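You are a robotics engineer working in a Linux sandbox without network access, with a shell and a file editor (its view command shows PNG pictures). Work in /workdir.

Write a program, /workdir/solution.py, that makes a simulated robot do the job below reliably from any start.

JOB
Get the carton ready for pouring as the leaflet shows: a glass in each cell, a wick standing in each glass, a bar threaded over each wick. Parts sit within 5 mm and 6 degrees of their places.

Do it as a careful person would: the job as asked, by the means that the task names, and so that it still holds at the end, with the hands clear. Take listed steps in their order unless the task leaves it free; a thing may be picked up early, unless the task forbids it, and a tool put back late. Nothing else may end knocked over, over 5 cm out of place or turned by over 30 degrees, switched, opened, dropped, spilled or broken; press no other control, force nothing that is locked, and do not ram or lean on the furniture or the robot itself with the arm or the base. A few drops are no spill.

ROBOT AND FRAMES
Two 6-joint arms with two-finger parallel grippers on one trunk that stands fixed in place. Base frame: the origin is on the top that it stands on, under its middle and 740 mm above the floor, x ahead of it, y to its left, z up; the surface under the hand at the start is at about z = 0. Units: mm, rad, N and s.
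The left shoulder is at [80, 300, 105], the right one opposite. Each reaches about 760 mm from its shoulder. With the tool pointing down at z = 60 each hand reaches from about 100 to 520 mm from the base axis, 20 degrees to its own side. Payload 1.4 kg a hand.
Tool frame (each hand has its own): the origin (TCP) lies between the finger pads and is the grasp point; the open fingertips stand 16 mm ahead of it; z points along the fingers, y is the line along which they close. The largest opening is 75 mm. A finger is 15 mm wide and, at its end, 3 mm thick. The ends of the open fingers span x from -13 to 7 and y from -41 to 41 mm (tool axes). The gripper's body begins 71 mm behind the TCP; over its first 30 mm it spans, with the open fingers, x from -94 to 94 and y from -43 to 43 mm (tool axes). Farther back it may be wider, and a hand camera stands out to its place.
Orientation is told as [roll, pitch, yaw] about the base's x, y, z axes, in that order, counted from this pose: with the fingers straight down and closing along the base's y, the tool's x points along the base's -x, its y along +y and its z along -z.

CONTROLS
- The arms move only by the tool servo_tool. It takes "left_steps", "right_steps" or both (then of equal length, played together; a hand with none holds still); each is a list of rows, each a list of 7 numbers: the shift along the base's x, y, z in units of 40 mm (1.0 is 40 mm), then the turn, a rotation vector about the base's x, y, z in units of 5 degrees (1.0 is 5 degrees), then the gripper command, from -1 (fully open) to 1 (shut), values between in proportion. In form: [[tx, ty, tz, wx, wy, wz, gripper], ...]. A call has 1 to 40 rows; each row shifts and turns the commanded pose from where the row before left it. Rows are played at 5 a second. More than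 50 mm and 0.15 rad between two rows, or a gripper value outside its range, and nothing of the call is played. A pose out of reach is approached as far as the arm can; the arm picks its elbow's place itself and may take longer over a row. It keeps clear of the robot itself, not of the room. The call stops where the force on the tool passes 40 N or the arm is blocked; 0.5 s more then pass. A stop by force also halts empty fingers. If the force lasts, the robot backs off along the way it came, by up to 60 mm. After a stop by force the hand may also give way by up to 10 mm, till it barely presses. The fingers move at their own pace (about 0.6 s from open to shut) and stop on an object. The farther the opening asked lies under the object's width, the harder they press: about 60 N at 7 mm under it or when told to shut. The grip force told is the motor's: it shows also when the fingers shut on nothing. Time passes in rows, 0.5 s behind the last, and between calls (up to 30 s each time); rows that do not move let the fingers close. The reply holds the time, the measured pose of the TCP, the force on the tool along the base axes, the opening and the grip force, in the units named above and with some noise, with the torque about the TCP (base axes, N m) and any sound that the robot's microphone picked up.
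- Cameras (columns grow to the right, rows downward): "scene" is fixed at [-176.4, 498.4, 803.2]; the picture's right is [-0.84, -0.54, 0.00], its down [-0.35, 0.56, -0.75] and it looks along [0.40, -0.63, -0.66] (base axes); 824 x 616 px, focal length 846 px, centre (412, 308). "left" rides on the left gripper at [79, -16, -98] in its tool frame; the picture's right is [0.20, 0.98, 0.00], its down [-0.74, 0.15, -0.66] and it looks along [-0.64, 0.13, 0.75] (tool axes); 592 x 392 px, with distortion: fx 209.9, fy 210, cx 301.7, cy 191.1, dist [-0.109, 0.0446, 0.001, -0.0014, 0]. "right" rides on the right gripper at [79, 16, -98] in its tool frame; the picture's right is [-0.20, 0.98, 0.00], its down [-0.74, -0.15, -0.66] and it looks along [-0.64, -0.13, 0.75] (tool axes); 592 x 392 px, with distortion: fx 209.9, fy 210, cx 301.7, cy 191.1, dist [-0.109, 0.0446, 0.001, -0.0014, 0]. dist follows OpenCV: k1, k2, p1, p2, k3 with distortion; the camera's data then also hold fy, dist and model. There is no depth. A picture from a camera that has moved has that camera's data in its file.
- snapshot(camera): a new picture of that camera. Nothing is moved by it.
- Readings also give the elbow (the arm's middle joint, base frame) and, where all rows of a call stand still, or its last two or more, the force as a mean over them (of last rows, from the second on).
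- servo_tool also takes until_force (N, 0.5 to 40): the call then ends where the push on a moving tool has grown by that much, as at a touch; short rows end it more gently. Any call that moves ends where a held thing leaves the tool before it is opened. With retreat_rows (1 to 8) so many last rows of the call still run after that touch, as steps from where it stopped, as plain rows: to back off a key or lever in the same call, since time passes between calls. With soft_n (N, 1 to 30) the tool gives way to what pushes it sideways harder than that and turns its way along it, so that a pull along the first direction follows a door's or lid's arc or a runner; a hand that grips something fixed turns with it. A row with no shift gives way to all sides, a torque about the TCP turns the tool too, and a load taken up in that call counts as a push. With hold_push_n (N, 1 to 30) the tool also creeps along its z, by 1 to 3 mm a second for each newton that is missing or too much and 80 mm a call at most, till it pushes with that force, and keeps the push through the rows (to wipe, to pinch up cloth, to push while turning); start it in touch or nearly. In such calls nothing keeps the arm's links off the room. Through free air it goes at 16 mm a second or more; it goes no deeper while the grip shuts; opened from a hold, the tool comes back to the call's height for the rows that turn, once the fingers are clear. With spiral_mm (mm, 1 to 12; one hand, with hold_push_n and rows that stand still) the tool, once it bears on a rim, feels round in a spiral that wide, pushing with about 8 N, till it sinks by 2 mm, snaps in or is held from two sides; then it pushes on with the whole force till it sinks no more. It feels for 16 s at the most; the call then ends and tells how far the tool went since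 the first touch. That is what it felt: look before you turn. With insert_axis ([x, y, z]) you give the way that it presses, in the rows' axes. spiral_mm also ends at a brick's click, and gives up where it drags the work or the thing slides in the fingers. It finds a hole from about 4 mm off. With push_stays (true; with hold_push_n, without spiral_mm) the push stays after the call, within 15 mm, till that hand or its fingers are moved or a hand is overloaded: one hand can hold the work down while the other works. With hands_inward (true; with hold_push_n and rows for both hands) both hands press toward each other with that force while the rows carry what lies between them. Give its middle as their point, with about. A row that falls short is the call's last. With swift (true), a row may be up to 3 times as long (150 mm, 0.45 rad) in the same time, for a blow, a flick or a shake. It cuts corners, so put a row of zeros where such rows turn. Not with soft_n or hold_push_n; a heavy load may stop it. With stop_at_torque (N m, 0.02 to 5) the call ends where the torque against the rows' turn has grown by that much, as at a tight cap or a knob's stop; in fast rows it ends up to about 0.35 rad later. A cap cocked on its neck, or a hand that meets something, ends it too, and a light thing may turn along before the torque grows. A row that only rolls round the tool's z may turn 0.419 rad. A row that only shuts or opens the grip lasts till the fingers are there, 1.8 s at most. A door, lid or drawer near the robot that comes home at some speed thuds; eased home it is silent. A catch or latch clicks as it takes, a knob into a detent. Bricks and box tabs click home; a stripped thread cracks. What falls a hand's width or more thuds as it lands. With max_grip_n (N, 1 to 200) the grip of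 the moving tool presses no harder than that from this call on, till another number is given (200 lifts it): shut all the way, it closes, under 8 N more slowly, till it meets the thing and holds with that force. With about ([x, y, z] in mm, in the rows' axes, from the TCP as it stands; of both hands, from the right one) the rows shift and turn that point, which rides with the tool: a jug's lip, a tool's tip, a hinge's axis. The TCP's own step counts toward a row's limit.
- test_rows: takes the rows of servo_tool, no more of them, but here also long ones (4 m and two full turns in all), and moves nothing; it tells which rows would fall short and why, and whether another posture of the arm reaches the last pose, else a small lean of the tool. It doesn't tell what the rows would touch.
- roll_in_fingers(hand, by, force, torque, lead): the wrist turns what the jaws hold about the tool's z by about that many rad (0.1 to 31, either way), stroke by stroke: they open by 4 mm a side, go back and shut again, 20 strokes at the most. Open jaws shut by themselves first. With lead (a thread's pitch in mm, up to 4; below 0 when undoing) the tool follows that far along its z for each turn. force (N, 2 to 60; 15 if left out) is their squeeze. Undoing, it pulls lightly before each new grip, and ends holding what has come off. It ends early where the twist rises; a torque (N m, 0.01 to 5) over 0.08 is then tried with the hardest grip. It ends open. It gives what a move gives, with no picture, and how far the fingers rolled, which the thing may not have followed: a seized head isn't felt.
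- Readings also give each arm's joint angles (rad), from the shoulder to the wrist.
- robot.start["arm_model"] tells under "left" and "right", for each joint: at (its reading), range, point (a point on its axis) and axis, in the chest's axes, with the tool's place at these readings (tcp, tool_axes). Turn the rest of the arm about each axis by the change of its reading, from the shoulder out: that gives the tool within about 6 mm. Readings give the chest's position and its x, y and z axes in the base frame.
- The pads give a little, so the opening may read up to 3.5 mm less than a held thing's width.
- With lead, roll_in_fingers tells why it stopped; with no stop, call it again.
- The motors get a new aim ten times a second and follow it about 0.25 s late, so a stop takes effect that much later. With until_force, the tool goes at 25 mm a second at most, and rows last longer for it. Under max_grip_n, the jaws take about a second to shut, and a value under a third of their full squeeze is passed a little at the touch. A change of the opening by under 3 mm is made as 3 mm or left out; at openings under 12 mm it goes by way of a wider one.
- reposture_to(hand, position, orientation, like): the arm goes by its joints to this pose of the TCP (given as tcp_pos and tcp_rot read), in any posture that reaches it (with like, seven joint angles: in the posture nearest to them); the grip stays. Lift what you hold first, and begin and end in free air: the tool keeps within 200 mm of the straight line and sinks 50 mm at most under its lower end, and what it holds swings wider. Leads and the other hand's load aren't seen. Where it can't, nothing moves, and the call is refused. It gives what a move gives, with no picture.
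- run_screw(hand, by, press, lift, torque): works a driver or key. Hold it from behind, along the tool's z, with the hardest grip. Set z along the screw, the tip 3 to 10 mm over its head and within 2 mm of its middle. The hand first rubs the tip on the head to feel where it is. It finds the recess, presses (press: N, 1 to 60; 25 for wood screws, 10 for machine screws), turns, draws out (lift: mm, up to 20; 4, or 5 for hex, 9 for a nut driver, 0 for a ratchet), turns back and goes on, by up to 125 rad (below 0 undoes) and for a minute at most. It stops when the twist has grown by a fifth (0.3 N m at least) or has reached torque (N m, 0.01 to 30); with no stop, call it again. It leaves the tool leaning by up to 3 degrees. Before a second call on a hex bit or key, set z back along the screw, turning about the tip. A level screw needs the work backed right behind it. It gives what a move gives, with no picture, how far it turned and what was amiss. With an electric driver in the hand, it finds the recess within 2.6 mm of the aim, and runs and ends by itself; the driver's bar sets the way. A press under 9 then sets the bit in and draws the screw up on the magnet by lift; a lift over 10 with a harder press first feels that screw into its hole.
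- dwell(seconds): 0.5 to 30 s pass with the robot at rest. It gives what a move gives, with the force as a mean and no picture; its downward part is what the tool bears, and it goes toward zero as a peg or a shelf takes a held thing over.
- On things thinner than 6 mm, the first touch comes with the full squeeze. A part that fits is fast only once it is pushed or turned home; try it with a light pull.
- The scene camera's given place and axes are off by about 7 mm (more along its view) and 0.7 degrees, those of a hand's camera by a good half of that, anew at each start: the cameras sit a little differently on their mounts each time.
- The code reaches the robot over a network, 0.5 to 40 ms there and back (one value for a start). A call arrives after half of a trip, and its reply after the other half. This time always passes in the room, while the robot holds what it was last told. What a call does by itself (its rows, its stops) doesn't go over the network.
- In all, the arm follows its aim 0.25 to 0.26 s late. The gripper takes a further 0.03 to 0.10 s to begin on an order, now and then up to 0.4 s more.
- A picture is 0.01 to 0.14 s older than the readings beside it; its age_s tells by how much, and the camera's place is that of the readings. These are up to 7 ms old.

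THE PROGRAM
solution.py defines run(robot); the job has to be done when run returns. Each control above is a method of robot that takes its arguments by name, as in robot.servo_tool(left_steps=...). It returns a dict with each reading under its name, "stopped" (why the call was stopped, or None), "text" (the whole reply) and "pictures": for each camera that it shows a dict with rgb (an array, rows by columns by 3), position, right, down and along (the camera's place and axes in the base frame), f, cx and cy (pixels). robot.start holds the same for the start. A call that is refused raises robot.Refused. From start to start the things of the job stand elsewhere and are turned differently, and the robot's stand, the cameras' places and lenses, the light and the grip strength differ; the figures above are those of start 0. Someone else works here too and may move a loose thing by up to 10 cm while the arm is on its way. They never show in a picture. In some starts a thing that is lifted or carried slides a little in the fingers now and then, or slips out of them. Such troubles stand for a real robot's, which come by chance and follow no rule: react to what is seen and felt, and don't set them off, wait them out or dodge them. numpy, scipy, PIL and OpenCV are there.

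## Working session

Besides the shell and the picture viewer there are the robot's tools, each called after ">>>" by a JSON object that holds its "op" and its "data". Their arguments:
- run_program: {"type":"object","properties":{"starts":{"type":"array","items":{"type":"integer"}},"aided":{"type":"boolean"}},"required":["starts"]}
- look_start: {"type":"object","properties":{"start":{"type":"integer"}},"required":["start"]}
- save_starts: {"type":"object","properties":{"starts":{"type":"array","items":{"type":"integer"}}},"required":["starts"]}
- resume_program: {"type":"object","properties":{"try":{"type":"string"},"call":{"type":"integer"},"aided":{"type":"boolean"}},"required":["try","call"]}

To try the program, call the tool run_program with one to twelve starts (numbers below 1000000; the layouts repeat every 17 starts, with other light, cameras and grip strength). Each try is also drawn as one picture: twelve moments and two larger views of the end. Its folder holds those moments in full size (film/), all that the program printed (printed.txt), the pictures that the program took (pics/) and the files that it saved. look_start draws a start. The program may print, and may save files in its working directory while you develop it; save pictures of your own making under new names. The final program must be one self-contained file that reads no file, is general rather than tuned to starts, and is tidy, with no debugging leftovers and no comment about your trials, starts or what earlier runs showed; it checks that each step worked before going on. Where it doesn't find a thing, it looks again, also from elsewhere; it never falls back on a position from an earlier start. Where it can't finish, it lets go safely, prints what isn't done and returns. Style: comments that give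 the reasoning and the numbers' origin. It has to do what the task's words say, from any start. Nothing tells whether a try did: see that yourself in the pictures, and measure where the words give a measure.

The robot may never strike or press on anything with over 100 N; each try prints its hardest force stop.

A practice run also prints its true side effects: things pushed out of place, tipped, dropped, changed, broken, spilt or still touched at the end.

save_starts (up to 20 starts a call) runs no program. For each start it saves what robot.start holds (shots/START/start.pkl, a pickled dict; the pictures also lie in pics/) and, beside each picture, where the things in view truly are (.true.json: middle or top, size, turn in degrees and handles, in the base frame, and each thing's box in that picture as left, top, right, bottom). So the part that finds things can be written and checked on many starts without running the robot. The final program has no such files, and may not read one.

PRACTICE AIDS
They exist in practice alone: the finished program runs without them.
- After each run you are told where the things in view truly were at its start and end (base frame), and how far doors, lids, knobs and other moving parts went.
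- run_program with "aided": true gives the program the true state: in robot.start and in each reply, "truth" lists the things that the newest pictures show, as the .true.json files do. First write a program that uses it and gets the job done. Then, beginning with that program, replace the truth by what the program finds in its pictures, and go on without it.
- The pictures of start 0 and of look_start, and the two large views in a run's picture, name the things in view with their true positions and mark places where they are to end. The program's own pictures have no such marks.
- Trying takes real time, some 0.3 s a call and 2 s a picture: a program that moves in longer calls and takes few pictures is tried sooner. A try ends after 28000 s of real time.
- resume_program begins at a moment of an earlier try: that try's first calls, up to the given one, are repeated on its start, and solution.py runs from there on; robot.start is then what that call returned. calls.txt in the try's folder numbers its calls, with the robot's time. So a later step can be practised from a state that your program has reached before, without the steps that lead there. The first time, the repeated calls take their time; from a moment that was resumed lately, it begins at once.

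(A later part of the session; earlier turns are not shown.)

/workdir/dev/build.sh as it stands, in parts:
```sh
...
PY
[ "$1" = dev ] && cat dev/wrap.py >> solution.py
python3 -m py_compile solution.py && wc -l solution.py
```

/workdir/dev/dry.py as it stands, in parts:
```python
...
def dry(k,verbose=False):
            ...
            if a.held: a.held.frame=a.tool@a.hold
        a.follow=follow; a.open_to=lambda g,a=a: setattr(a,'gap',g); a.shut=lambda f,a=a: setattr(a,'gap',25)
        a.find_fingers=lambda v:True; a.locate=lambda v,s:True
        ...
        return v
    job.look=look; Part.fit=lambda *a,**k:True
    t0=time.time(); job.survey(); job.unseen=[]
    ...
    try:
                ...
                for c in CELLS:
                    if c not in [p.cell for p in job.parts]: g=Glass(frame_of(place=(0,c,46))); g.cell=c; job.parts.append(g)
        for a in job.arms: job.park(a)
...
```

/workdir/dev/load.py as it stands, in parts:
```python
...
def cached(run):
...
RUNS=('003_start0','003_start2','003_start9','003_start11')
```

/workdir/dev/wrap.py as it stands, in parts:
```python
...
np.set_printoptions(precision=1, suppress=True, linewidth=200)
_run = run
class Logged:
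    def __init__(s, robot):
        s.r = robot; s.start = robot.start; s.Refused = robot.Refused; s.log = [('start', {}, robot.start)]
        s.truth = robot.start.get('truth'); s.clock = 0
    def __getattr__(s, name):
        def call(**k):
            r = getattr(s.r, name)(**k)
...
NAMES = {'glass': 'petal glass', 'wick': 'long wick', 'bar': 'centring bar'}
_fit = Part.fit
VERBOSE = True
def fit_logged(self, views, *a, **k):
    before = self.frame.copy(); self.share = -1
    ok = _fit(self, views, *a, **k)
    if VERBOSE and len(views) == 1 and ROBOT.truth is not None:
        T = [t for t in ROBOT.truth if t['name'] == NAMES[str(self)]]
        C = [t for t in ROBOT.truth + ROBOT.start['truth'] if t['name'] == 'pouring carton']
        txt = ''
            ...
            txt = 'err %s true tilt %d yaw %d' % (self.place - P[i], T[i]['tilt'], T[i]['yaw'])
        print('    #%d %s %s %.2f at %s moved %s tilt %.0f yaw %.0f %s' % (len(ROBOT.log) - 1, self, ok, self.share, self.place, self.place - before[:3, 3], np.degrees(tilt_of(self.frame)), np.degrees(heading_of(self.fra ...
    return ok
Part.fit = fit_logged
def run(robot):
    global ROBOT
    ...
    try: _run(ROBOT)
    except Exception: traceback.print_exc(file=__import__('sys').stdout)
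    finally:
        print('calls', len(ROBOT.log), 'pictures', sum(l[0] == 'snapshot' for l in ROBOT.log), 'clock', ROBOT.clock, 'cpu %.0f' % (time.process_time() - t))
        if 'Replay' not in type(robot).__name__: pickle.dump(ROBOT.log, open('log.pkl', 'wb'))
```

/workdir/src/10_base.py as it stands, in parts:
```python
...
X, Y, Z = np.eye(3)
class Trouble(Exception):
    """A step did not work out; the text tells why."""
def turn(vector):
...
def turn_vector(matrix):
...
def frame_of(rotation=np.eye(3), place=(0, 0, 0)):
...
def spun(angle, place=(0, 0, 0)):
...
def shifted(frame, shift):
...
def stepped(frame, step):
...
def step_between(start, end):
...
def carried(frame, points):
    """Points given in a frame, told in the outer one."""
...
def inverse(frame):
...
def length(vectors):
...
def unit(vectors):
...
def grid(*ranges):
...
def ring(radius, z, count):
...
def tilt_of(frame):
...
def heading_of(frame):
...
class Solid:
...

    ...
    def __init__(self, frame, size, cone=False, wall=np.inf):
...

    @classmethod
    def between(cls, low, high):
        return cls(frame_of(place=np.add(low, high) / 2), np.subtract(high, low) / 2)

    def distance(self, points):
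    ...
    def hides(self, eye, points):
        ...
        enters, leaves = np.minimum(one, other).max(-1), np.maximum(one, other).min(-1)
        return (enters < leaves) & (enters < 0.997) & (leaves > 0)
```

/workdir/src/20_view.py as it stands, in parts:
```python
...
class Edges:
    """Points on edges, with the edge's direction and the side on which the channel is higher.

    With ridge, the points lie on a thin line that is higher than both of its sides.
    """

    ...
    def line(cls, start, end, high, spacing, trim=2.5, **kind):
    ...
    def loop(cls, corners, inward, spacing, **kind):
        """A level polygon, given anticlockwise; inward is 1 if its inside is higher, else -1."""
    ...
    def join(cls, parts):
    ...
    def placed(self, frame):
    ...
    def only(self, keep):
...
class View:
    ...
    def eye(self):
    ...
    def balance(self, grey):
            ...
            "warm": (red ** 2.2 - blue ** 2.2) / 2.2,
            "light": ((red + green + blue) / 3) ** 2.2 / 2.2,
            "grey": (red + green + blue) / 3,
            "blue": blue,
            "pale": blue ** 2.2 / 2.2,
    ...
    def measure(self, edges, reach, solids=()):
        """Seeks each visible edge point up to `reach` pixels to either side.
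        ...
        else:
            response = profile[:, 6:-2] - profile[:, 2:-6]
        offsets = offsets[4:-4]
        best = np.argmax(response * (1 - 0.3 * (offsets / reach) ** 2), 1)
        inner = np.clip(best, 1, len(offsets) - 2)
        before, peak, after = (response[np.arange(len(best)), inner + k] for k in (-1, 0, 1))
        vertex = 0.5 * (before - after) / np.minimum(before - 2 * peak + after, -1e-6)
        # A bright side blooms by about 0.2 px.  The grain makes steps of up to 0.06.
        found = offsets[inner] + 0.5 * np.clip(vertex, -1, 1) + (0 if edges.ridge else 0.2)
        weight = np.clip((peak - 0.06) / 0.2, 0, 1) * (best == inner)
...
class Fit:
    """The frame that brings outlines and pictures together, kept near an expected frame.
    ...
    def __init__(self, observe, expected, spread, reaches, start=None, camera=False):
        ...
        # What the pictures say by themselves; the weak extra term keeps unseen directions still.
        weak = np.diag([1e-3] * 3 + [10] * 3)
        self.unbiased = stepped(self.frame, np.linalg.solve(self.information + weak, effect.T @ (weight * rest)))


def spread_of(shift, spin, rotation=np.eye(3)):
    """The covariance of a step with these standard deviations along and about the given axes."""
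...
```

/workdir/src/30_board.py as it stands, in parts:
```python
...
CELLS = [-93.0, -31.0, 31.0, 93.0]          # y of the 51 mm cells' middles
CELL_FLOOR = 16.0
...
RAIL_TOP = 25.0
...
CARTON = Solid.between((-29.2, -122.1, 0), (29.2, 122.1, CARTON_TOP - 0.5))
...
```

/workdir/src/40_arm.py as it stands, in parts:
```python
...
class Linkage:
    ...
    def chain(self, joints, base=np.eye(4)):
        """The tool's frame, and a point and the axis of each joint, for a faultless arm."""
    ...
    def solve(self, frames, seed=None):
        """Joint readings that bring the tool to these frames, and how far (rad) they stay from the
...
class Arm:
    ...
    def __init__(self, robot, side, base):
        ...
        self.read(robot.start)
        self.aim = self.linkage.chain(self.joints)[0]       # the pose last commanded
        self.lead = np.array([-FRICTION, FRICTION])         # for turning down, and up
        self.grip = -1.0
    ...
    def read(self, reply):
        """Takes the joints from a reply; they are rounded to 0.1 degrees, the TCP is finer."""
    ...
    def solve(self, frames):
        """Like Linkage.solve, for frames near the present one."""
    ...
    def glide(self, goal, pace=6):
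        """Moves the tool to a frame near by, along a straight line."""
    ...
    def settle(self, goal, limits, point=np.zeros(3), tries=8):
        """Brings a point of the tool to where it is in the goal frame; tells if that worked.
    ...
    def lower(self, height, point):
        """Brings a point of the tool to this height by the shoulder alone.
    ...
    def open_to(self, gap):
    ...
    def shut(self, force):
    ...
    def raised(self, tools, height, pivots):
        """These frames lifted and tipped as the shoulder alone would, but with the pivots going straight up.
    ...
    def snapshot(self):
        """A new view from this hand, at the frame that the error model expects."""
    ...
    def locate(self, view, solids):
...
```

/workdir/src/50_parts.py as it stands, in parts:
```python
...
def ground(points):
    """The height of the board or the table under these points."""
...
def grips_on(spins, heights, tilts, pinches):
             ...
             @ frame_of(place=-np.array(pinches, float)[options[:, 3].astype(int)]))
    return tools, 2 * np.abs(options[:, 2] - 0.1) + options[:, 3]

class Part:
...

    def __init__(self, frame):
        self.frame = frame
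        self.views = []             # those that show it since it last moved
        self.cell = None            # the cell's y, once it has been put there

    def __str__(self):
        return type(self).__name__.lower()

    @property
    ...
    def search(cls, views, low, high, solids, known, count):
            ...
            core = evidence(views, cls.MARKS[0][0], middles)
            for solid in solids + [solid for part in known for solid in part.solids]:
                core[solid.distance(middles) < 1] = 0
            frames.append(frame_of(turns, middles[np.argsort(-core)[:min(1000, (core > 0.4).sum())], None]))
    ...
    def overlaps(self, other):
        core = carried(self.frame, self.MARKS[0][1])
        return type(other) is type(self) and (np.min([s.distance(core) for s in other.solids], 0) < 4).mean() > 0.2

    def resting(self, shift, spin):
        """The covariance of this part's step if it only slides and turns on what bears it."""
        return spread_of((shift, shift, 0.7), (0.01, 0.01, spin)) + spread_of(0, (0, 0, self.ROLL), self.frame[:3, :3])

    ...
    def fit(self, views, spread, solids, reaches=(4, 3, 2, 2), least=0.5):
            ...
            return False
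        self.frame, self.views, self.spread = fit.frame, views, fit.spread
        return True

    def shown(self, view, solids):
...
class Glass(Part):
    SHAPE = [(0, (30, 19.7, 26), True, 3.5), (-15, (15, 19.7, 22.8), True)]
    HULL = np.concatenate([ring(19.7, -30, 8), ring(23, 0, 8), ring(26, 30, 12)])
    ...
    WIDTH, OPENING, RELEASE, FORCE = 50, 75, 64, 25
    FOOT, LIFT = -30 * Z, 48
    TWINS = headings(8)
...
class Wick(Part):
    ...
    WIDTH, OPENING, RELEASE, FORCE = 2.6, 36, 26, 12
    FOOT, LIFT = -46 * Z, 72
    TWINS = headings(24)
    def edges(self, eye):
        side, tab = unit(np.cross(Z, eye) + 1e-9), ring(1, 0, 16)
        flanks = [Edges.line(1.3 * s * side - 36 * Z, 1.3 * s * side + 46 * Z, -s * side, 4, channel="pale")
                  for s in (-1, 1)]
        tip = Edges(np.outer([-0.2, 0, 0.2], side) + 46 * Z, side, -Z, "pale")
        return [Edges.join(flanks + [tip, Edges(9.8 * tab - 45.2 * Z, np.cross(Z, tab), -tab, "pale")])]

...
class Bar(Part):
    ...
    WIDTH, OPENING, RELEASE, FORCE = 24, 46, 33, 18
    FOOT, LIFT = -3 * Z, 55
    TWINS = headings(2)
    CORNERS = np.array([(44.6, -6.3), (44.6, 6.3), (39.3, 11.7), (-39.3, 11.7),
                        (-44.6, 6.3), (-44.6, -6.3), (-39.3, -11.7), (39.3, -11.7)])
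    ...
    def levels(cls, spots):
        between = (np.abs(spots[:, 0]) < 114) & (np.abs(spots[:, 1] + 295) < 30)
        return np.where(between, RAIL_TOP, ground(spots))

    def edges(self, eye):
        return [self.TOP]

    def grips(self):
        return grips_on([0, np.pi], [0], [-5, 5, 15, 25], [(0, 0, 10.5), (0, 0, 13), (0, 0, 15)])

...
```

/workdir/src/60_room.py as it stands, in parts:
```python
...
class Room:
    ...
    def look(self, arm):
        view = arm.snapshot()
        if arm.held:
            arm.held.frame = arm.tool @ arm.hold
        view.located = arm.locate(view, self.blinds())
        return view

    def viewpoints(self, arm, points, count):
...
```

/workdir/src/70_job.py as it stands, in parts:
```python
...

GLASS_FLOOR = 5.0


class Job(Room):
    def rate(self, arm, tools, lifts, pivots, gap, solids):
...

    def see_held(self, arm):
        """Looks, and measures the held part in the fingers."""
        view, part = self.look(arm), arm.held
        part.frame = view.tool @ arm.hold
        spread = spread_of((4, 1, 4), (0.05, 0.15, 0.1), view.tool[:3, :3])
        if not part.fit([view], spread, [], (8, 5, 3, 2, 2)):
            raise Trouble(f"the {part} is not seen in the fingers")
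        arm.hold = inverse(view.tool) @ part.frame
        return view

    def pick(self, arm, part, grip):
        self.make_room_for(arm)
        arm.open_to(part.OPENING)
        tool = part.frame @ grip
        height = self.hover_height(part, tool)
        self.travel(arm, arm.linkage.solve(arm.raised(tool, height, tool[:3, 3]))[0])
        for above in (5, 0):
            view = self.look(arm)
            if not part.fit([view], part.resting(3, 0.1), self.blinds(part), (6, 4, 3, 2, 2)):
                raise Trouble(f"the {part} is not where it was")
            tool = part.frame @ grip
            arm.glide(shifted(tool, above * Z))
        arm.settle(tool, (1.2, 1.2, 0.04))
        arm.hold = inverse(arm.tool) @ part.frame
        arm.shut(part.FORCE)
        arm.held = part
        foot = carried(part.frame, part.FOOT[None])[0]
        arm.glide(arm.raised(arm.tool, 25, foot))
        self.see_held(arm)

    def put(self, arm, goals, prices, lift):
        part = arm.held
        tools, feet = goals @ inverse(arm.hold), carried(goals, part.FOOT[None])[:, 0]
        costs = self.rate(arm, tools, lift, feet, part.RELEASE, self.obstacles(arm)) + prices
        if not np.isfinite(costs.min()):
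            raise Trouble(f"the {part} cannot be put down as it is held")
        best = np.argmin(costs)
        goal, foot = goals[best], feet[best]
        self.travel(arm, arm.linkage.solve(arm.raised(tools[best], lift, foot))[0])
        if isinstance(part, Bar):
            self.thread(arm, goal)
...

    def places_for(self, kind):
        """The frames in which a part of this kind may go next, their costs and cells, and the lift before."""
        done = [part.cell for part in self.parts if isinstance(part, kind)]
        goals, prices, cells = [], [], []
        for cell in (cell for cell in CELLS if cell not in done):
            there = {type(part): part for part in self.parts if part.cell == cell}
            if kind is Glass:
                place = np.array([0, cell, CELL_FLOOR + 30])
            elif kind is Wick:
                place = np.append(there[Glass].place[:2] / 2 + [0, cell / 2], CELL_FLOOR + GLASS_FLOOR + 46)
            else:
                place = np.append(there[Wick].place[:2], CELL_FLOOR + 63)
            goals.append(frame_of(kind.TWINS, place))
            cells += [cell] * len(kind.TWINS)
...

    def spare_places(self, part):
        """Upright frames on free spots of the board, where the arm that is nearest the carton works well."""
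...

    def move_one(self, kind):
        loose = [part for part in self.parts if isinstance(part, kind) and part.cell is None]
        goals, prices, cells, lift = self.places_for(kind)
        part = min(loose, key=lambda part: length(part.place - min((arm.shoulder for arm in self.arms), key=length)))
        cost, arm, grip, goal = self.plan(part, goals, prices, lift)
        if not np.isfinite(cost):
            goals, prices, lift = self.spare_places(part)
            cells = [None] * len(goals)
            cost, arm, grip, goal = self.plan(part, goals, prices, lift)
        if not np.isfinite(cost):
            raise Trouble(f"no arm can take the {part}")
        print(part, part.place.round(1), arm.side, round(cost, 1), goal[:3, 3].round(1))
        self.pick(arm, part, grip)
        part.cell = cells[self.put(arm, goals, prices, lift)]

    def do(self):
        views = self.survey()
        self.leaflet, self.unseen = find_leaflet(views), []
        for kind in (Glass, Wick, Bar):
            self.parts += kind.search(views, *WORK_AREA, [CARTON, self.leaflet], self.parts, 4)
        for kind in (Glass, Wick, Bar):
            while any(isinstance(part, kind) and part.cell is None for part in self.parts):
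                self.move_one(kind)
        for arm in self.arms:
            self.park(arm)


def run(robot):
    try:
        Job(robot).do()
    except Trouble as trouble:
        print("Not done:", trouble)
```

View /workdir/pics/a.png

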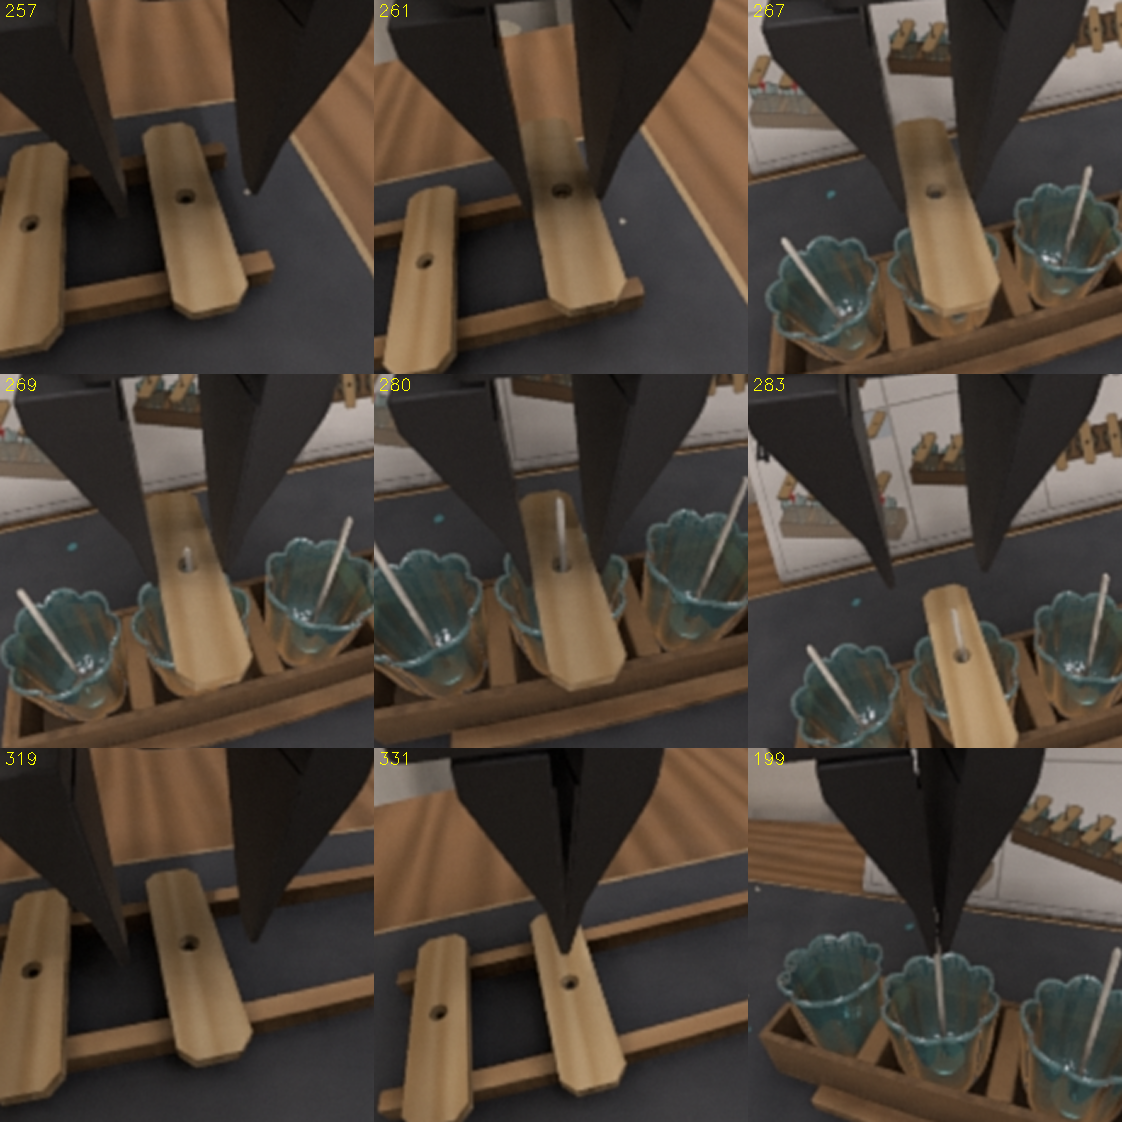

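```bash
cd /workdir && cat > dev/c1.py <<'EOF'
exec(open('/workdir/dev/load.py').read())
rows={}
def add(k,v,e,F):
    pts,sl,fo,w=v.measure(e.placed(F),2.5,[CARTON])
    if not len(pts): return
    hi=unit((e.high@F[:3,:3].T)[0]); s=sl@hi; m=w>.5
    for a,b in zip(s[m],fo[m]): rows.setdefault(k,[]).append((a,b))
for run in RUNS:
    V,things,o=cached(run)
    for v in V:
        for x in (-90,-30,30,90):
            F=spun(np.pi/2,(x,-295,28)); eye=carried(inverse(F),v.eye[None])[0]
            if length(eye)<330:
              for ch in ('light','warm'):
                for nm,a,b,hi in (('side',(-22,12,3),(22,12,3),-Y),('side',(-22,-12,3),(22,-12,3),Y),('end',(45,-6,3),(45,6,3),-X),('end',(-45,-6,3),(-45,6,3),X)):
                    facing=(eye-a)@-hi/eye[2]
                    add((ch,nm,'far' if facing<0 else 'graze' if facing<.5 else 'near'),v,Edges.line(a,b,hi,3,1,channel=ch),F)
              for a in np.arange(8)*np.pi/4:
                u=np.array([np.cos(a),np.sin(a),0]); c=unit(eye*[1,1,0])@u
                add(('hole','far' if c<-.5 else 'near' if c>.5 else 'side'),v,Edges([3.5*u+3*Z],np.cross(Z,u),u,'light'),F)
            F=frame_of(place=(x,-195,59)); eye=v.eye-F[:3,3]
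            if length(eye)<330 and x<50:
                side=unit(np.cross(Z,eye))
                for s in (-1,1): add(('rod',s),v,Edges.line(1.3*s*side-36*Z,1.3*s*side+46*Z,-s*side,4,channel='pale'),F)
                add(('tip',),v,Edges([46*Z],side,-Z,'pale'),F)
                for a in np.arange(8)*np.pi/4:
                    u=np.array([np.cos(a),np.sin(a),0]); c=unit(eye*[1,1,0])@u
                    for ch in ('pale','blue'): add(('tab',ch,'far' if c<-.5 else 'near' if c>.5 else 'side'),v,Edges([10*u-45.2*Z],np.cross(Z,u),-u,ch),F)
for k in sorted(rows,key=str):
    a=np.array(rows[k]); out=''
    for lo,hi in ((0,.6),(.6,.9),(.9,1.2),(1.2,3)):
        m=(a[:,0]>lo)&(a[:,0]<=hi)
        if m.sum()>8: out+=' | s%.1f n%4d %+.2fpx sd%.2f'%(a[m,0].mean(),m.sum(),np.median(a[m,1]),1.48*np.median(np.abs(a[m,1]-np.median(a[m,1]))))
    print('%-26s'%' '.join(map(str,k)),out)
EOF
export OMP_NUM_THREADS=1; python3 dev/c1.py
```

```text
hole far                    | s0.5 n 163 -0.04px sd0.66 | s0.7 n 234 +0.16px sd1.00 | s1.0 n  60 +0.58px sd0.88 | s1.4 n  27 +1.10px sd0.49
hole near                   | s0.5 n 135 +0.42px sd0.21 | s0.7 n 252 +0.30px sd0.26 | s1.0 n  68 +0.24px sd0.23 | s1.4 n  35 +0.37px sd0.37
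hole side                   | s0.8 n 287 +0.18px sd0.44 | s1.0 n 147 +0.32px sd0.48 | s1.4 n  79 +0.73px sd0.49
light end far               | s0.5 n 232 +0.10px sd0.18 | s0.7 n 467 +0.14px sd0.18 | s1.0 n 133 +0.20px sd0.19 | s1.4 n  14 +0.13px sd0.10
light end graze             | s0.8 n 224 +0.36px sd0.16 | s1.0 n 128 +0.33px sd0.19 | s1.3 n  40 +0.16px sd0.30
light end near              | s0.6 n  32 +0.37px sd0.12 | s0.7 n 169 +0.40px sd0.13 | s1.0 n  36 +0.21px sd0.16
light side far              | s0.5 n 793 +0.03px sd0.20 | s0.7 n1197 -0.03px sd0.17 | s1.0 n 545 -0.05px sd0.19 | s1.6 n 196 -0.35px sd0.20
light side graze            | s0.8 n 312 +0.17px sd0.26 | s1.0 n 269 +0.26px sd0.33 | s1.4 n 331 +0.58px sd0.22
light side near             | s0.5 n 477 +0.53px sd0.21 | s0.7 n 941 +0.50px sd0.21 | s1.0 n  95 +0.71px sd0.24 | s1.4 n  67 +0.41px sd0.15
rod -1                      | s0.8 n1525 +0.23px sd0.23 | s1.0 n2173 +0.55px sd0.31 | s1.6 n2145 +0.87px sd0.56
rod 1                       | s0.8 n1513 -0.13px sd0.25 | s1.0 n2119 +0.11px sd0.26 | s1.6 n2166 +0.47px sd0.40
tab blue far                | s0.5 n 257 -0.13px sd0.23 | s0.7 n 394 -0.13px sd0.19 | s1.0 n 122 -0.19px sd0.23 | s1.4 n  35 -0.02px sd0.61
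tab blue near               | s0.5 n 201 +0.06px sd0.23 | s0.7 n 448 +0.13px sd0.21 | s1.0 n 153 +0.31px sd0.30 | s1.4 n  62 +0.27px sd0.54
tab blue side               | s0.6 n  17 +0.17px sd0.21 | s0.8 n 402 +0.16px sd0.22 | s1.0 n 307 +0.18px sd0.33 | s1.6 n 157 +0.30px sd0.64
tab pale far                | s0.5 n 261 -0.03px sd0.24 | s0.7 n 397 +0.01px sd0.19 | s1.0 n 122 -0.02px sd0.23 | s1.4 n  36 +0.22px sd0.59
tab pale near               | s0.5 n 201 +0.16px sd0.27 | s0.7 n 448 +0.25px sd0.23 | s1.0 n 153 +0.48px sd0.24 | s1.4 n  62 +0.46px sd0.60
tab pale side               | s0.6 n  18 +0.23px sd0.18 | s0.8 n 403 +0.28px sd0.23 | s1.0 n 307 +0.30px sd0.32 | s1.6 n 157 +0.44px sd0.67
tip                         | s0.5 n   9 -0.58px sd0.30 | s0.8 n 132 -0.24px sd0.45 | s1.0 n  79 -0.33px sd0.48 | s1.4 n  36 -0.50px sd0.45
warm end far                | s0.5 n 232 +0.28px sd0.17 | s0.7 n 467 +0.29px sd0.17 | s1.0 n 133 +0.35px sd0.20 | s1.4 n  14 +0.28px sd0.13
warm end graze              | s0.8 n 224 +0.42px sd0.18 | s1.0 n 128 +0.37px sd0.17 | s1.3 n  40 +0.22px sd0.27
warm end near               | s0.6 n  32 +0.35px sd0.12 | s0.7 n 169 +0.40px sd0.14 | s1.0 n  36 +0.20px sd0.20
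warm side far               | s0.5 n 793 +0.14px sd0.15 | s0.7 n1197 +0.09px sd0.15 | s1.0 n 545 +0.06px sd0.20 | s1.6 n 196 -0.24px sd0.22
warm side graze             | s0.8 n 312 +0.16px sd0.24 | s1.0 n 269 +0.26px sd0.25 | s1.4 n 331 +0.50px sd0.26
warm side near              | s0.5 n 477 +0.47px sd0.18 | s0.7 n 941 +0.45px sd0.18 | s1.0 n  95 +0.69px sd0.23 | s1.4 n  67 +0.42px sd0.14
```

```bash
cd /workdir && python3 - <<'EOF'
p='src/10_base.py'; s=open(p).read()
s=s.replace('''        return (enters < leaves) & (enters < 0.997) & (leaves > 0)
''','''        hidden = (enters < leaves) & (enters < 0.997) & (leaves > 0)
        if np.isfinite(self.wall):
            # One can look into a tube by its end.
            hidden &= (one[..., 0] > enters - 1e-9) | (other[..., 0] < np.minimum(leaves + 1e-9, 1))
        return hidden
''')
open(p,'w').write(s)

p='src/20_view.py'; s=open(p).read()
s=s.replace('''            "light": ((red + green + blue) / 3) ** 2.2 / 2.2,
''','''            "light": ((red + green + blue) / 3) ** 2.2 / 2.2,
            "colour": np.dstack([red, green, blue]) ** 2.2 / 2.2,
''')
s=s.replace('''            response = profile[:, 6:-2] - profile[:, 2:-6]
''','''            response = profile[:, 6:-2] - profile[:, 2:-6]
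        rising = np.ones(response.shape[:2])
        if response.ndim == 3:
            rising, response = np.sign(response.sum(2)), length(response) / np.sqrt(3)
''')
s=s.replace("(0 if edges.ridge else 0.2)","(0 if edges.ridge else 0.2 * rising[np.arange(len(best)), best])")
s=s.replace('''    With ridge, the points lie on a thin line that is higher than both of its sides.
''','''    In the channel "colour" any change counts.  With ridge, the points lie on a thin line that is
    higher than both of its sides.
''')
s=s.replace('''        weak = np.diag([1e-3] * 3 + [10] * 3)
        self.unbiased = stepped(self.frame, np.linalg.solve(self.information + weak, effect.T @ (weight * rest)))
''','''        self.scatter = np.linalg.inv(self.information + np.diag([1e-3] * 3 + [10] * 3))
        self.unbiased = stepped(self.frame, self.scatter @ effect.T @ (weight * rest))
''')
open(p,'w').write(s)

p='src/50_parts.py'; s=open(p).read()
a=s.index("    def __init__(self, frame):"); b=s.index("    def __str__")
s=s[:a]+'''    def __init__(self, frame):
        self.frame = frame
        self.spread = self.resting(3, 0.1)          # how well that frame is known
        self.share = self.merit = 0

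'''+s[b:]
s=s.replace('''        core = carried(self.frame, self.MARKS[0][1])
        return type(other) is type(self) and (np.min([s.distance(core) for s in other.solids], 0) < 4).mean() > 0.2
''','''        own, others = (carried(part.frame, part.MARKS[0][1]) for part in (self, other))
        return type(other) is type(self) and (length(own[:, None] - others).min(1) < self.APART / 2 + 2).mean() > 0.3
''')
s=s.replace("spread_of((shift, shift, 0.7), (0.01, 0.01, spin))","spread_of((shift, shift, 0.15), (0.003, 0.003, spin))")
s=s.replace("        self.frame, self.views, self.spread = fit.frame, views, fit.spread\n        return True\n",
'''        self.frame, self.spread = fit.frame, fit.spread + self.resting(0.3, 0.01)
        return True

    def track(self, view, slack, solids, blur=0.3):
        """Updates the part from one view, and tells if it is there.

        Either it has stayed as it was, or it has moved by a step with the covariance `slack`; the
        likelier of the two is taken.  Even a perfect fit is off by `blur` mm, and along the line of
        sight, where only its size tells, by 0.7 % of the distance.
        """
        fit = Fit(lambda frame, reach: self.outline([view], solids, frame, reach), self.frame,
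                  self.spread + slack, (7, 5, 3, 2, 2))
        self.share = fit.share
        if fit.share < 0.5 or fit.count < 10:
            return False
        sight = np.concatenate([0.007 * (self.place - view.eye), [0, 0, 0]])
        scatter = fit.scatter + spread_of(blur, 0.006) + np.outer(sight, sight)
        miss = step_between(self.frame, fit.unbiased)
        stayed, moved = (miss @ np.linalg.solve(prior + scatter, miss) + np.linalg.slogdet(prior + scatter)[1]
                         for prior in (self.spread, self.spread + slack))
        self.moved = moved + 4 < stayed
        prior = self.spread + slack * self.moved
        gain = prior @ np.linalg.inv(prior + scatter)
        self.frame, self.spread = stepped(self.frame, gain @ miss), prior - gain @ prior
        return True
''')
s=s.replace("SHAPE = [(0, (30, 19.7, 26), True, 3.5), (-15, (15, 19.7, 22.8), True)]","SHAPE = [(0, (30, 19.7, 26), True, 3), (-27, (3, 19.7, 20.3), True)]")
s=s.replace("1.3 * s * side - 36 * Z, 1.3 * s * side + 46 * Z, -s * side, 4, channel","s * side - 36 * Z, s * side + 46 * Z, -s * side, 3, channel")
s=s.replace("tip = Edges(np.outer([-0.2, 0, 0.2], side) + 46 * Z, side, -Z, \"pale\")","tip = Edges(np.outer([-0.2, -0.1, 0.1, 0.2], side) + 46.4 * Z, side, -Z, \"pale\")")
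s=s.replace("Edges(9.8 * tab - 45.2 * Z,","Edges(9.75 * tab - 45.05 * Z,")
a=s.index("    CORNERS = np.array"); b=s.index("    @classmethod\n    def levels(cls, spots):\n        between")
s=s[:a]+'''    CORNERS = [(45, -6.5), (45, 6.5), (39.5, 12), (-39.5, 12), (-45, 6.5), (-45, -6.5), (-39.5, -12), (39.5, -12)]
    TOP = Edges.loop(np.column_stack([CORNERS, [3] * 8]), 1, 2.5, trim=1.5, channel="colour")
    HOLE = Edges(ring(3.9, 3, 16), np.cross(Z, ring(1, 0, 16)), ring(1, 0, 16), "light")

'''+s[b:]
s=s.replace('''        return [self.TOP]
''','''        # Where the side faces the camera, the top's bright face ends at a 0.6 mm bevel.
        facing = ((self.TOP.points - eye) * self.TOP.high).sum(1) / abs(eye[2])
        inset = 0.6 * np.clip(0.3 + facing / 0.4, 0, 1) * (facing > -0.02)
        top = Edges(self.TOP.points + inset[:, None] * self.TOP.high, self.TOP.along, self.TOP.high, "colour")
        # The hole's far wall is as bright as the top.
        return [top, self.HOLE.only(self.HOLE.high @ unit(eye * [1, 1, 0]) > -0.1)]
''')
s=s.replace("return tools, 2 * np.abs(options[:, 2] - 0.1) + options[:, 3]","return tools, 2 * np.abs(options[:, 2] - 0.1) + 4 * options[:, 3]")
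s=s.replace("[(0, 0, 10.5), (0, 0, 13), (0, 0, 15)]","[(0, 0, 9), (0, 0, 13.5)]")
open(p,'w').write(s)
EOF
cat > dev/c2.py <<'EOF'
exec(open('/workdir/dev/load.py').read())
for K,y,z,yaw in ((Bar,-295,28,np.pi/2),(Wick,-195,59,0)):
  E=[]
  for run in RUNS:
    V,things,o=cached(run)
    for v in V:
        for x in (-90,-30,30,90):
            p=K(spun(yaw,(x,y,z))); F=p.frame
            if length(v.eye-p.place)<230 and p.shown(v,[])>.9:
                f=Fit(lambda fr,r:p.outline([v],[],fr,r),F,spread_of(5,.1) if K is Bar else spread_of(5,.003),(3,2,2))
                d=f.frame[:3,3]-p.place; E.append(np.r_[d,d@unit(p.place-v.eye),length(v.eye-p.place),f.share])
  E=np.array(E); print(K.__name__,len(E),np.round(E.mean(0),2).tolist(),np.round(E.std(0),2).tolist())
EOF
export OMP_NUM_THREADS=1; python3 dev/c2.py
```

```text
Bar 6 [-0.2, -0.05, 0.45, -0.55, 217.8, 1.0] [0.32, 0.38, 0.49, 0.62, 9.16, 0.01]
Wick 67 [0.39, -0.03, -0.59, 0.76, 210.14, 0.95] [0.73, 0.62, 1.55, 1.76, 12.53, 0.05]
```

```bash
cd /workdir && python3 - <<'EOF'
p='src/50_parts.py'; s=open(p).read()
s=s.replace('''    @classmethod
    def levels(cls, spots):
        return ground(spots)
''','''    @classmethod
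    def levels(cls, spots):
        """The height at which a part rests over each of these spots."""
        return np.where((np.abs(spots[:, :2]) < CARTON.size[:2]).all(1), cls.SEAT, ground(spots))

    @property
    def cell(self):
        """The cell (its y) in which the part sits well within 5 mm and 6 degrees, or None."""
        cell = min(CELLS, key=lambda y: abs(y - self.place[1]))
        near = length(self.place - [0, cell, self.SEAT + self.RESTS[0][1]]) < 4
        return cell if near and self.askew < np.radians(4.5) else None

    @property
    def askew(self):
        return tilt_of(self.frame)
''')
s=s.replace('''        return np.where(between, RAIL_TOP, ground(spots))
''','''        return np.where(between, RAIL_TOP, super().levels(spots))

    @property
    def askew(self):
        return length(turn_vector(self.TWINS @ self.frame[:3, :3])).min()
''')
s=s.replace("FOOT, LIFT = -30 * Z, 48","FOOT, LIFT, SEAT = -30 * Z, 48, CELL_FLOOR")
s=s.replace("FOOT, LIFT = -46 * Z, 72","FOOT, LIFT, SEAT = -46 * Z, 70, CELL_FLOOR + 7")
s=s.replace("FOOT, LIFT = -3 * Z, 55","FOOT, LIFT, SEAT = -3 * Z, 55, CELL_FLOOR + 60")
s=s.replace('''            for solid in solids + [solid for part in known for solid in part.solids]:
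''','''            for solid in [solid for solid in solids if solid is not CARTON] + [s for part in known for s in part.solids]:
''')
s=s.replace('''        return type(self).__name__.lower()
''','''        return type(self).__name__.lower()
''')
open(p,'w').write(s)

p='src/40_arm.py'; s=open(p).read()
s=s.replace('''                self.aim = self.linkage.chain(self.joints)[0]
                raise Trouble''','''                self.aim = self.linkage.chain(self.joints)[0]
                raise Trouble''')
open(p,'w').write(s)

p='src/60_room.py'; s=open(p).read()
s=s.replace('''        view = arm.snapshot()
        if arm.held:
            arm.held.frame = arm.tool @ arm.hold
        view.located = arm.locate(view, self.blinds())
        return view
''','''        view = arm.snapshot()
        if arm.held:
            arm.held.frame = arm.tool @ arm.hold
        view.located = arm.locate(view, self.blinds())
        return view
''')
s=s.replace("[(165)]","[165]")
s+='''
    def look_over(self, points, count):
        """Views of these points, by the hand that can see them best."""
        arm, (stops, _) = max(((arm, self.viewpoints(arm, points, count)) for arm in self.arms if not arm.held),
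                              key=lambda option: option[1][1])
        return self.tour(arm, stops)

    def take_stock(self, middle, radius):
        """Looks round a place, measures the parts in sight anew, and seeks those that are missing."""
        spots = middle * [1, 1, 0] + grid(*[np.linspace(-1, 1, 7) * each for each in radius], [45])
        views = self.look_over(spots[self.leaflet.distance(spots) > 0], 4)
        for part in list(self.parts):
            blinds = self.blinds(part)
            if sum(part.shown(view, blinds) > 0.3 and length(view.eye - part.place) < 320 for view in views) >= 2:
                part.spread = part.spread + part.resting(0.5, 0.02)
                if not part.fit(views, part.spread + part.resting(2, 0.1) + spread_of(0.3, 0.01), blinds):
                    print("The", part, "at", part.place.round(), "is gone.")
                    self.parts.remove(part)
        self.seek(views, middle[:2] - 190, middle[:2] + 190)
        if len(self.parts) < 12:
            self.seek(views + self.survey(), *WORK_AREA)

    def seek(self, views, low, high):
        for kind in (Glass, Wick, Bar):
            missing = 4 - sum(isinstance(part, kind) for part in self.parts)
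            if missing:
                found = kind.search(views, low, high, [CARTON, self.leaflet], self.parts, missing)
                print("Found", [(str(part), part.place.round(1).tolist(), round(tilt_of(part.frame), 2), round(part.merit, 2)) for part in found])
                self.parts += found
'''
open(p,'w').write(s)

p='src/70_job.py'; s=open(p).read()
s=s.replace("GLASS_FLOOR = 5.0\n\n\n","")
a=s.index("    def see_held("); b=s.index("    def places_for(")
s=s[:a]+'''    def see_held(self, arm):
        """Looks, and measures the held part in the fingers.

        The views are all alike, so each is weighed against the same earlier knowledge: how the
        part lay when it was gripped, or when it was last seen to have slid.
        """
        view, part = self.look(arm), arm.held
        both = np.kron(np.eye(2), view.tool[:3, :3])
        part.frame, part.spread = view.tool @ arm.anchor[0], both @ arm.anchor[1] @ both.T
        if not part.track(view, spread_of((4, 0.5, 5), part.SWING, view.tool[:3, :3]), self.blinds(part), 0.15):
            raise Trouble(f"the {part} is not seen in the fingers")
        arm.hold = inverse(view.tool) @ part.frame
        if part.moved:
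            arm.anchor = arm.hold, both.T @ part.spread @ both
        part.spread = spread_of(0.6, 0.01) + part.spread
        return view

    def pick(self, arm, part, grip):
        self.make_room_for(arm)
        arm.open_to(part.OPENING)
        tool = part.frame @ grip
        self.travel(arm, arm.linkage.solve(arm.raised(tool, self.hover_height(part, tool), tool[:3, 3]))[0])
        for above in (5, 0):
            if not part.track(self.look(arm), part.resting(3, 0.1), self.blinds(part)):
                raise Trouble(f"the {part} is not where it was")
            tool = part.frame @ grip
            arm.glide(shifted(tool, above * Z))
        arm.settle(tool, (1.5, 1.2, 0.04))
        # Closing, the fingers bring the part to their middle and square to their pads.
        hold = inverse(arm.tool) @ part.frame
        hold[1, 3] = 0
        arm.shut(part.FORCE)
        if abs(arm.gap - part.WIDTH) > 9:
            raise Trouble(f"the fingers missed the {part}")
        arm.held, arm.hold, arm.anchor = part, hold, (hold, spread_of((0.6, 0.8, 0.5), (0.03, 0.015, 0.04)))
        arm.glide(arm.raised(arm.tool, 25, carried(part.frame, part.FOOT[None])[0]))
        self.see_held(arm)

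    def put(self, arm, goals, prices, lift):
        part = arm.held
        tools, feet = goals @ inverse(arm.hold), carried(goals, part.FOOT[None])[:, 0]
        costs = self.rate(arm, tools, lift, feet, part.RELEASE, self.obstacles(arm)) + prices
        if not np.isfinite(costs.min()):
            raise Trouble(f"the {part} cannot be put down as it is held")
        best = np.argmin(costs)
        goal, foot = goals[best], feet[best]
        self.travel(arm, arm.linkage.solve(arm.raised(tools[best], lift, foot))[0])
        if lift == Bar.LIFT:
            self.thread(arm, goal)
        else:
            for above, limits in ((lift - 8, (2.5, 3, 0.05)), (6, (1.2, 2.5, 0.03)), (0, (1.5, 1, 0.035))):
                self.see_held(arm)
                tool = arm.raised(goal @ inverse(arm.hold), above, foot)
                arm.glide(tool)
                arm.settle(tool, limits, carried(arm.hold, part.FOOT[None])[0])
        self.see_held(arm)
        arm.open_to(part.RELEASE)
        arm.held = None
        part.frame = frame_of(turn(heading_of(part.frame) * Z), [*part.place[:2], goal[2, 3]])
        part.spread = part.resting(1, 0.03)
        self.withdraw(arm)
        if not part.track(self.look(arm), part.resting(2, 0.1) + spread_of(1, 0.05), self.blinds(part)):
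            raise Trouble(f"the {part} is not seen where it was put")

    def withdraw(self, arm):
        """Lifts the fingers 15 mm clear of whatever is between or beside them."""
        tool = arm.tool
        tops = [part.top for part in self.parts if length((part.place - tool[:3, 3])[:2]) < 45]
        height = max(tops, default=0) + 15 + 16 - tool[2, 3]
        if height > 3:
            arm.glide(arm.raised(tool, height, tool[:3, 3]))

    def thread(self, arm, goal):
        bar = arm.held
        wick = min((part for part in self.parts if isinstance(part, Wick)), key=lambda part: length(part.place - goal[:3, 3]))
        tip = carried(wick.frame, 46 * Z[None])[0]
        for _ in range(6):
            self.see_held(arm)
            mouth = carried(arm.hold, bar.FOOT[None])[0]
            foot = carried(goal, bar.FOOT[None])[0]
            tool = arm.raised(goal @ inverse(arm.hold), tip[2] + 5 - foot[2], foot)
            tool = shifted(tool, (tip - foot) * [1, 1, 0])
            miss = carried(arm.tool, mouth[None])[0] - carried(tool, mouth[None])[0]
            print("   thread miss", miss.round(2), "tip", tip.round(2))
            if length(miss[:2]) < 0.6 and abs(miss[2]) < 2.5:
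                break
            arm.settle(tool, (0.4, 2, 0.04), mouth)
        for height in (tip[2] - 12, foot[2] + 6):
            arm.lower(height, mouth)
            self.see_held(arm)
            print("   lowered", bar.place - tip)
        arm.settle(goal @ inverse(arm.hold), (1.5, 1, 0.03), mouth)

'''+s[b:]
a=s.index("    def places_for("); b=s.index("    def spare_places(")
s=s[:a]+'''    def places_for(self, kind):
        """The frames in which a part of this kind may go next, their prices, and the lift before."""
        goals = []
        for cell in CELLS:
            there = {type(part): part.place[:2] for part in self.parts if part.cell == cell}
            if kind not in there:
                middle = np.array([0, cell])
                place = middle if kind is Glass else (there[Glass] + middle) / 2 if kind is Wick else there[Wick]
                goals.append(frame_of(kind.TWINS, [*place, kind.SEAT + kind.RESTS[0][1]]))
        goals = np.concatenate(goals)
        return goals, np.zeros(len(goals)), kind.LIFT

'''+s[b:]
a=s.index("    def move_one("); b=s.index("def run(robot)")
s=s[:a]+'''    def move_one(self, kind):
        loose = [part for part in self.parts if isinstance(part, kind) and part.cell is None]
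        if not loose:
            raise Trouble(f"a {kind.__name__.lower()} is missing")
        goals, prices, lift = self.places_for(kind)
        part = min(loose, key=lambda part: length(part.place - min((arm.shoulder for arm in self.arms), key=length)))
        self.last_place = part.place
        cost, arm, grip, goal = self.plan(part, goals, prices, lift)
        if not np.isfinite(cost):
            goals, prices, lift = self.spare_places(part)
            cost, arm, grip, goal = self.plan(part, goals, prices, lift)
        if not np.isfinite(cost):
            raise Trouble(f"no arm can take the {part}")
        print(part, part.place.round(1), arm.side, round(cost, 1), goal[:3, 3].round(1))
        self.busy = arm, part
        self.pick(arm, part, grip)
        self.put(arm, goals, prices, lift)

    def recover(self):
        arm, part = self.busy
        place = arm.tool[:3, 3]
        if arm.held:
            try:
                self.see_held(arm)
                self.put(arm, *self.spare_places(part))
                return
            except Trouble as trouble:
                print("Recovering:", trouble)
        arm.held = None
        arm.open_to(max(part.RELEASE, arm.gap))
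        self.withdraw(arm)
        if part in self.parts:
            self.parts.remove(part)
        self.take_stock(place, (90, 90))

    def do(self):
        views = self.survey()
        self.leaflet, self.unseen = find_leaflet(views), []
        self.seek(views, *WORK_AREA)
        checked, troubles = Glass, 0
        while troubles < 4:
            kind = next((kind for kind in (Glass, Wick, Bar)
                         if len({part.cell for part in self.parts if isinstance(part, kind)} - {None}) < 4), None)
            try:
                if kind is not checked:
                    self.take_stock(np.zeros(3), (15, 93))
                    print("Stock:", [(str(p), p.place.round(1).tolist()) for p in self.parts if abs(p.place[0]) < 20 and abs(p.place[1]) < 110])
                    checked = kind
                elif kind is None:
                    break
                else:
                    self.move_one(kind)
            except Trouble as trouble:
                print("Trouble:", trouble)
                troubles += 1
                self.recover()
        for arm in self.arms:
            self.park(arm)


'''+s[b:]
open(p,'w').write(s)
p='src/50_parts.py'; s=open(p).read()
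s=s.replace("    FOOT, LIFT, SEAT = -30 * Z","    SWING = (0.08, 0.15, 0.15)\n    FOOT, LIFT, SEAT = -30 * Z")
s=s.replace("    FOOT, LIFT, SEAT = -46 * Z","    SWING = (0.01, 0.08, 0.01)\n    FOOT, LIFT, SEAT = -46 * Z")
s=s.replace("    FOOT, LIFT, SEAT = -3 * Z","    SWING = (0.02, 0.1, 0.02)\n    FOOT, LIFT, SEAT = -3 * Z")
open(p,'w').write(s)

p='dev/wrap.py'; s=open(p).read()
s=s.replace("_fit = Part.fit","_fit = Part.track").replace("Part.fit = fit_logged","Part.track = fit_logged")
s=s.replace("def fit_logged(self, views, *a, **k):\n    before = self.frame.copy(); self.share = -1\n    ok = _fit(self, views, *a, **k)\n    if VERBOSE and len(views) == 1 and ROBOT.truth is not None:",
"def fit_logged(self, view, *a, **k):\n    before = self.frame.copy(); self.moved = False\n    ok = _fit(self, view, *a, **k)\n    if VERBOSE:")
s=s.replace("for t in ROBOT.truth if t","for t in ROBOT.truth or [] if t").replace("ROBOT.truth + ROBOT.start['truth']","(ROBOT.truth or []) + (ROBOT.start.get('truth') or [])")
s=s.replace("self, ok, self.share,","self, ('MOVED' if self.moved else 'ok') if ok else 'LOST', self.share,")
s=s.replace("print('    #%d %s %s %.2f at","TRACE.append('    #%d %s %s %.2f at")
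s=s.replace("_run = run\n","_run = run\nTRACE = []\n_print = print\ndef print(*a, **k):\n    TRACE.append(' '.join(map(str, a)))\n    if not TRACE[-1].startswith(('  ', 'Stock', 'glass [', 'wick [', 'bar [', 'Found')) or '!!' in TRACE[-1]: _print(TRACE[-1][:200])\n")
s=s.replace("except Exception: traceback.print_exc(file=__import__('sys').stdout)","except Exception: TRACE.append(traceback.format_exc()); _print(TRACE[-1][-600:])")
s=s.replace("        if 'Replay' not in type(robot).__name__: pickle.dump(ROBOT.log, open('log.pkl', 'wb'))","        if 'Replay' not in type(robot).__name__:\n            pickle.dump(ROBOT.log, open('log.pkl', 'wb')); open('trace.txt', 'w').write('\\n'.join(TRACE) + '\\n')")
open(p,'w').write(s)
p='dev/dry.py'; s=open(p).read()
s=s.replace("Part.fit=lambda *a,**k:True","Part.fit=Part.track=lambda *a,**k:True; Part.moved=False")
s=s.replace("setattr(a,'gap',25)","setattr(a,'gap',job.busy[1].WIDTH)").replace("g.cell=c; ","")
open(p,'w').write(s)
EOF
cat > dev/d2.py <<'EOF'
exec(open('/workdir/dev/dry.py').read().split("if __name__")[0])
# why is a lying glass not takeable
def plan(self,part,goals,prices,lift):
    r=_plan(self,part,goals,prices,lift)
    if not part.upright:
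        grips,gc=part.grips(); tools=part.frame@grips
        print(part.frame.round(2))
        for arm in self.arms:
            solids=self.obstacles(arm,part,alone=True); q,room=arm.linkage.solve(tools)
            for i in np.flatnonzero(room>0):
                c=[self.clearance(arm,q[i],75,[s]) for s in solids]
                print(arm.side,i,'z',tools[i,:3,2],'x',tools[i,:3,0],'room %.2f'%room[i],'clear %.1f'%min(c),np.argmin(c))
        raise SystemExit
    return r
_plan=Job.plan; Job.plan=plan
dry(int(sys.argv[1]))
EOF
export OMP_NUM_THREADS=1; python3 dev/d2.py 13 | awk 'NR<8 || NR%3==0'; python3 dev/d2.py 11 | awk 'NR<10 || NR%3==0'
```

```text
== start 13 [ 365. -120.    0.] 4 glasses
glass [-116.   41.   43.] right 3.2 [  0. -93.  46.]
[[  -0.1   -0.5   -0.9 -213. ]
 [   0.1   -0.9    0.5  125. ]
 [  -1.     0.     0.1   21. ]
 [   0.     0.     0.     1. ]]
left 0 z [ 0.4 -0.2 -0.9] x [-0.8  0.4 -0.5] room 0.81 clear -14.9 4
left 2 z [ 0.5 -0.3 -0.8] x [-0.7  0.4 -0.6] room 0.69 clear -13.8 4
left 5 z [ 0.6 -0.4 -0.7] x [-0.6  0.3 -0.7] room 0.58 clear -36.1 4
left 20 z [ 0.4 -0.2 -0.9] x [-0.8  0.4 -0.5] room 0.79 clear -13.2 4
left 23 z [ 0.5 -0.3 -0.8] x [-0.7  0.4 -0.6] room 0.68 clear -22.0 4
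left 26 z [ 0.7 -0.4 -0.5] x [-0.5  0.3 -0.8] room 0.47 clear -49.5 4
left 49 z [ 0.8 -0.4 -0.5] x [ 0.4 -0.2  0.9] room 0.04 clear -41.8 4
left 52 z [ 0.6 -0.3 -0.7] x [ 0.6 -0.4  0.7] room 0.04 clear -53.5 4
left 55 z [ 0.5 -0.3 -0.8] x [ 0.7 -0.4  0.5] room 0.01 clear -53.5 4
left 70 z [ 0.7 -0.4 -0.6] x [ 0.5 -0.3  0.8] room 0.11 clear -46.3 4
left 73 z [ 0.6 -0.3 -0.7] x [ 0.6 -0.4  0.7] room 0.10 clear -49.6 4
right 0 z [ 0.4 -0.2 -0.9] x [-0.8  0.4 -0.5] room 0.07 clear 0.1 4
right 21 z [ 0.4 -0.2 -0.9] x [-0.8  0.4 -0.5] room 0.04 clear -8.1 4
right 52 z [ 0.6 -0.3 -0.7] x [ 0.6 -0.4  0.7] room 0.19 clear -69.8 4
right 55 z [ 0.5 -0.3 -0.8] x [ 0.7 -0.4  0.5] room 0.29 clear -64.4 4
right 58 z [ 0.2 -0.1 -1. ] x [ 0.8 -0.5  0.2] room 0.50 clear -38.4 4
right 71 z [ 0.7 -0.4 -0.6] x [ 0.5 -0.3  0.8] room 0.00 clear -89.8 4
right 74 z [ 0.5 -0.3 -0.8] x [ 0.7 -0.4  0.5] room 0.29 clear -68.2 4
right 77 z [ 0.3 -0.2 -0.9] x [ 0.8 -0.5  0.4] room 0.38 clear -53.4 4
== start 11 [ 315. -220.    0.] 4 glasses
glass [-126.  126.   43.] right 3.1 [ 0. 93. 46.]
glass [  80. -108.   43.] right 3.2 [ 0. 31. 46.]
glass [-155.  265.   43.] right 3.2 [  0. -31.  46.]
[[ -0.    1.   -0.1 220. ]
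 [ -0.1  -0.1  -1.  260. ]
 [ -1.    0.    0.1  21. ]
 [  0.    0.    0.    1. ]]
right 2 z [ 0.   0.6 -0.8] x [-0.  -0.8 -0.6] room 0.10 clear -37.4 3
right 5 z [ 0.   0.8 -0.7] x [-0.  -0.7 -0.8] room 0.46 clear -51.8 3
right 22 z [ 0.   0.6 -0.8] x [-0.  -0.8 -0.6] room 0.17 clear -46.4 3
right 25 z [ 0.   0.8 -0.7] x [-0.  -0.7 -0.8] room 0.49 clear -60.8 3
```

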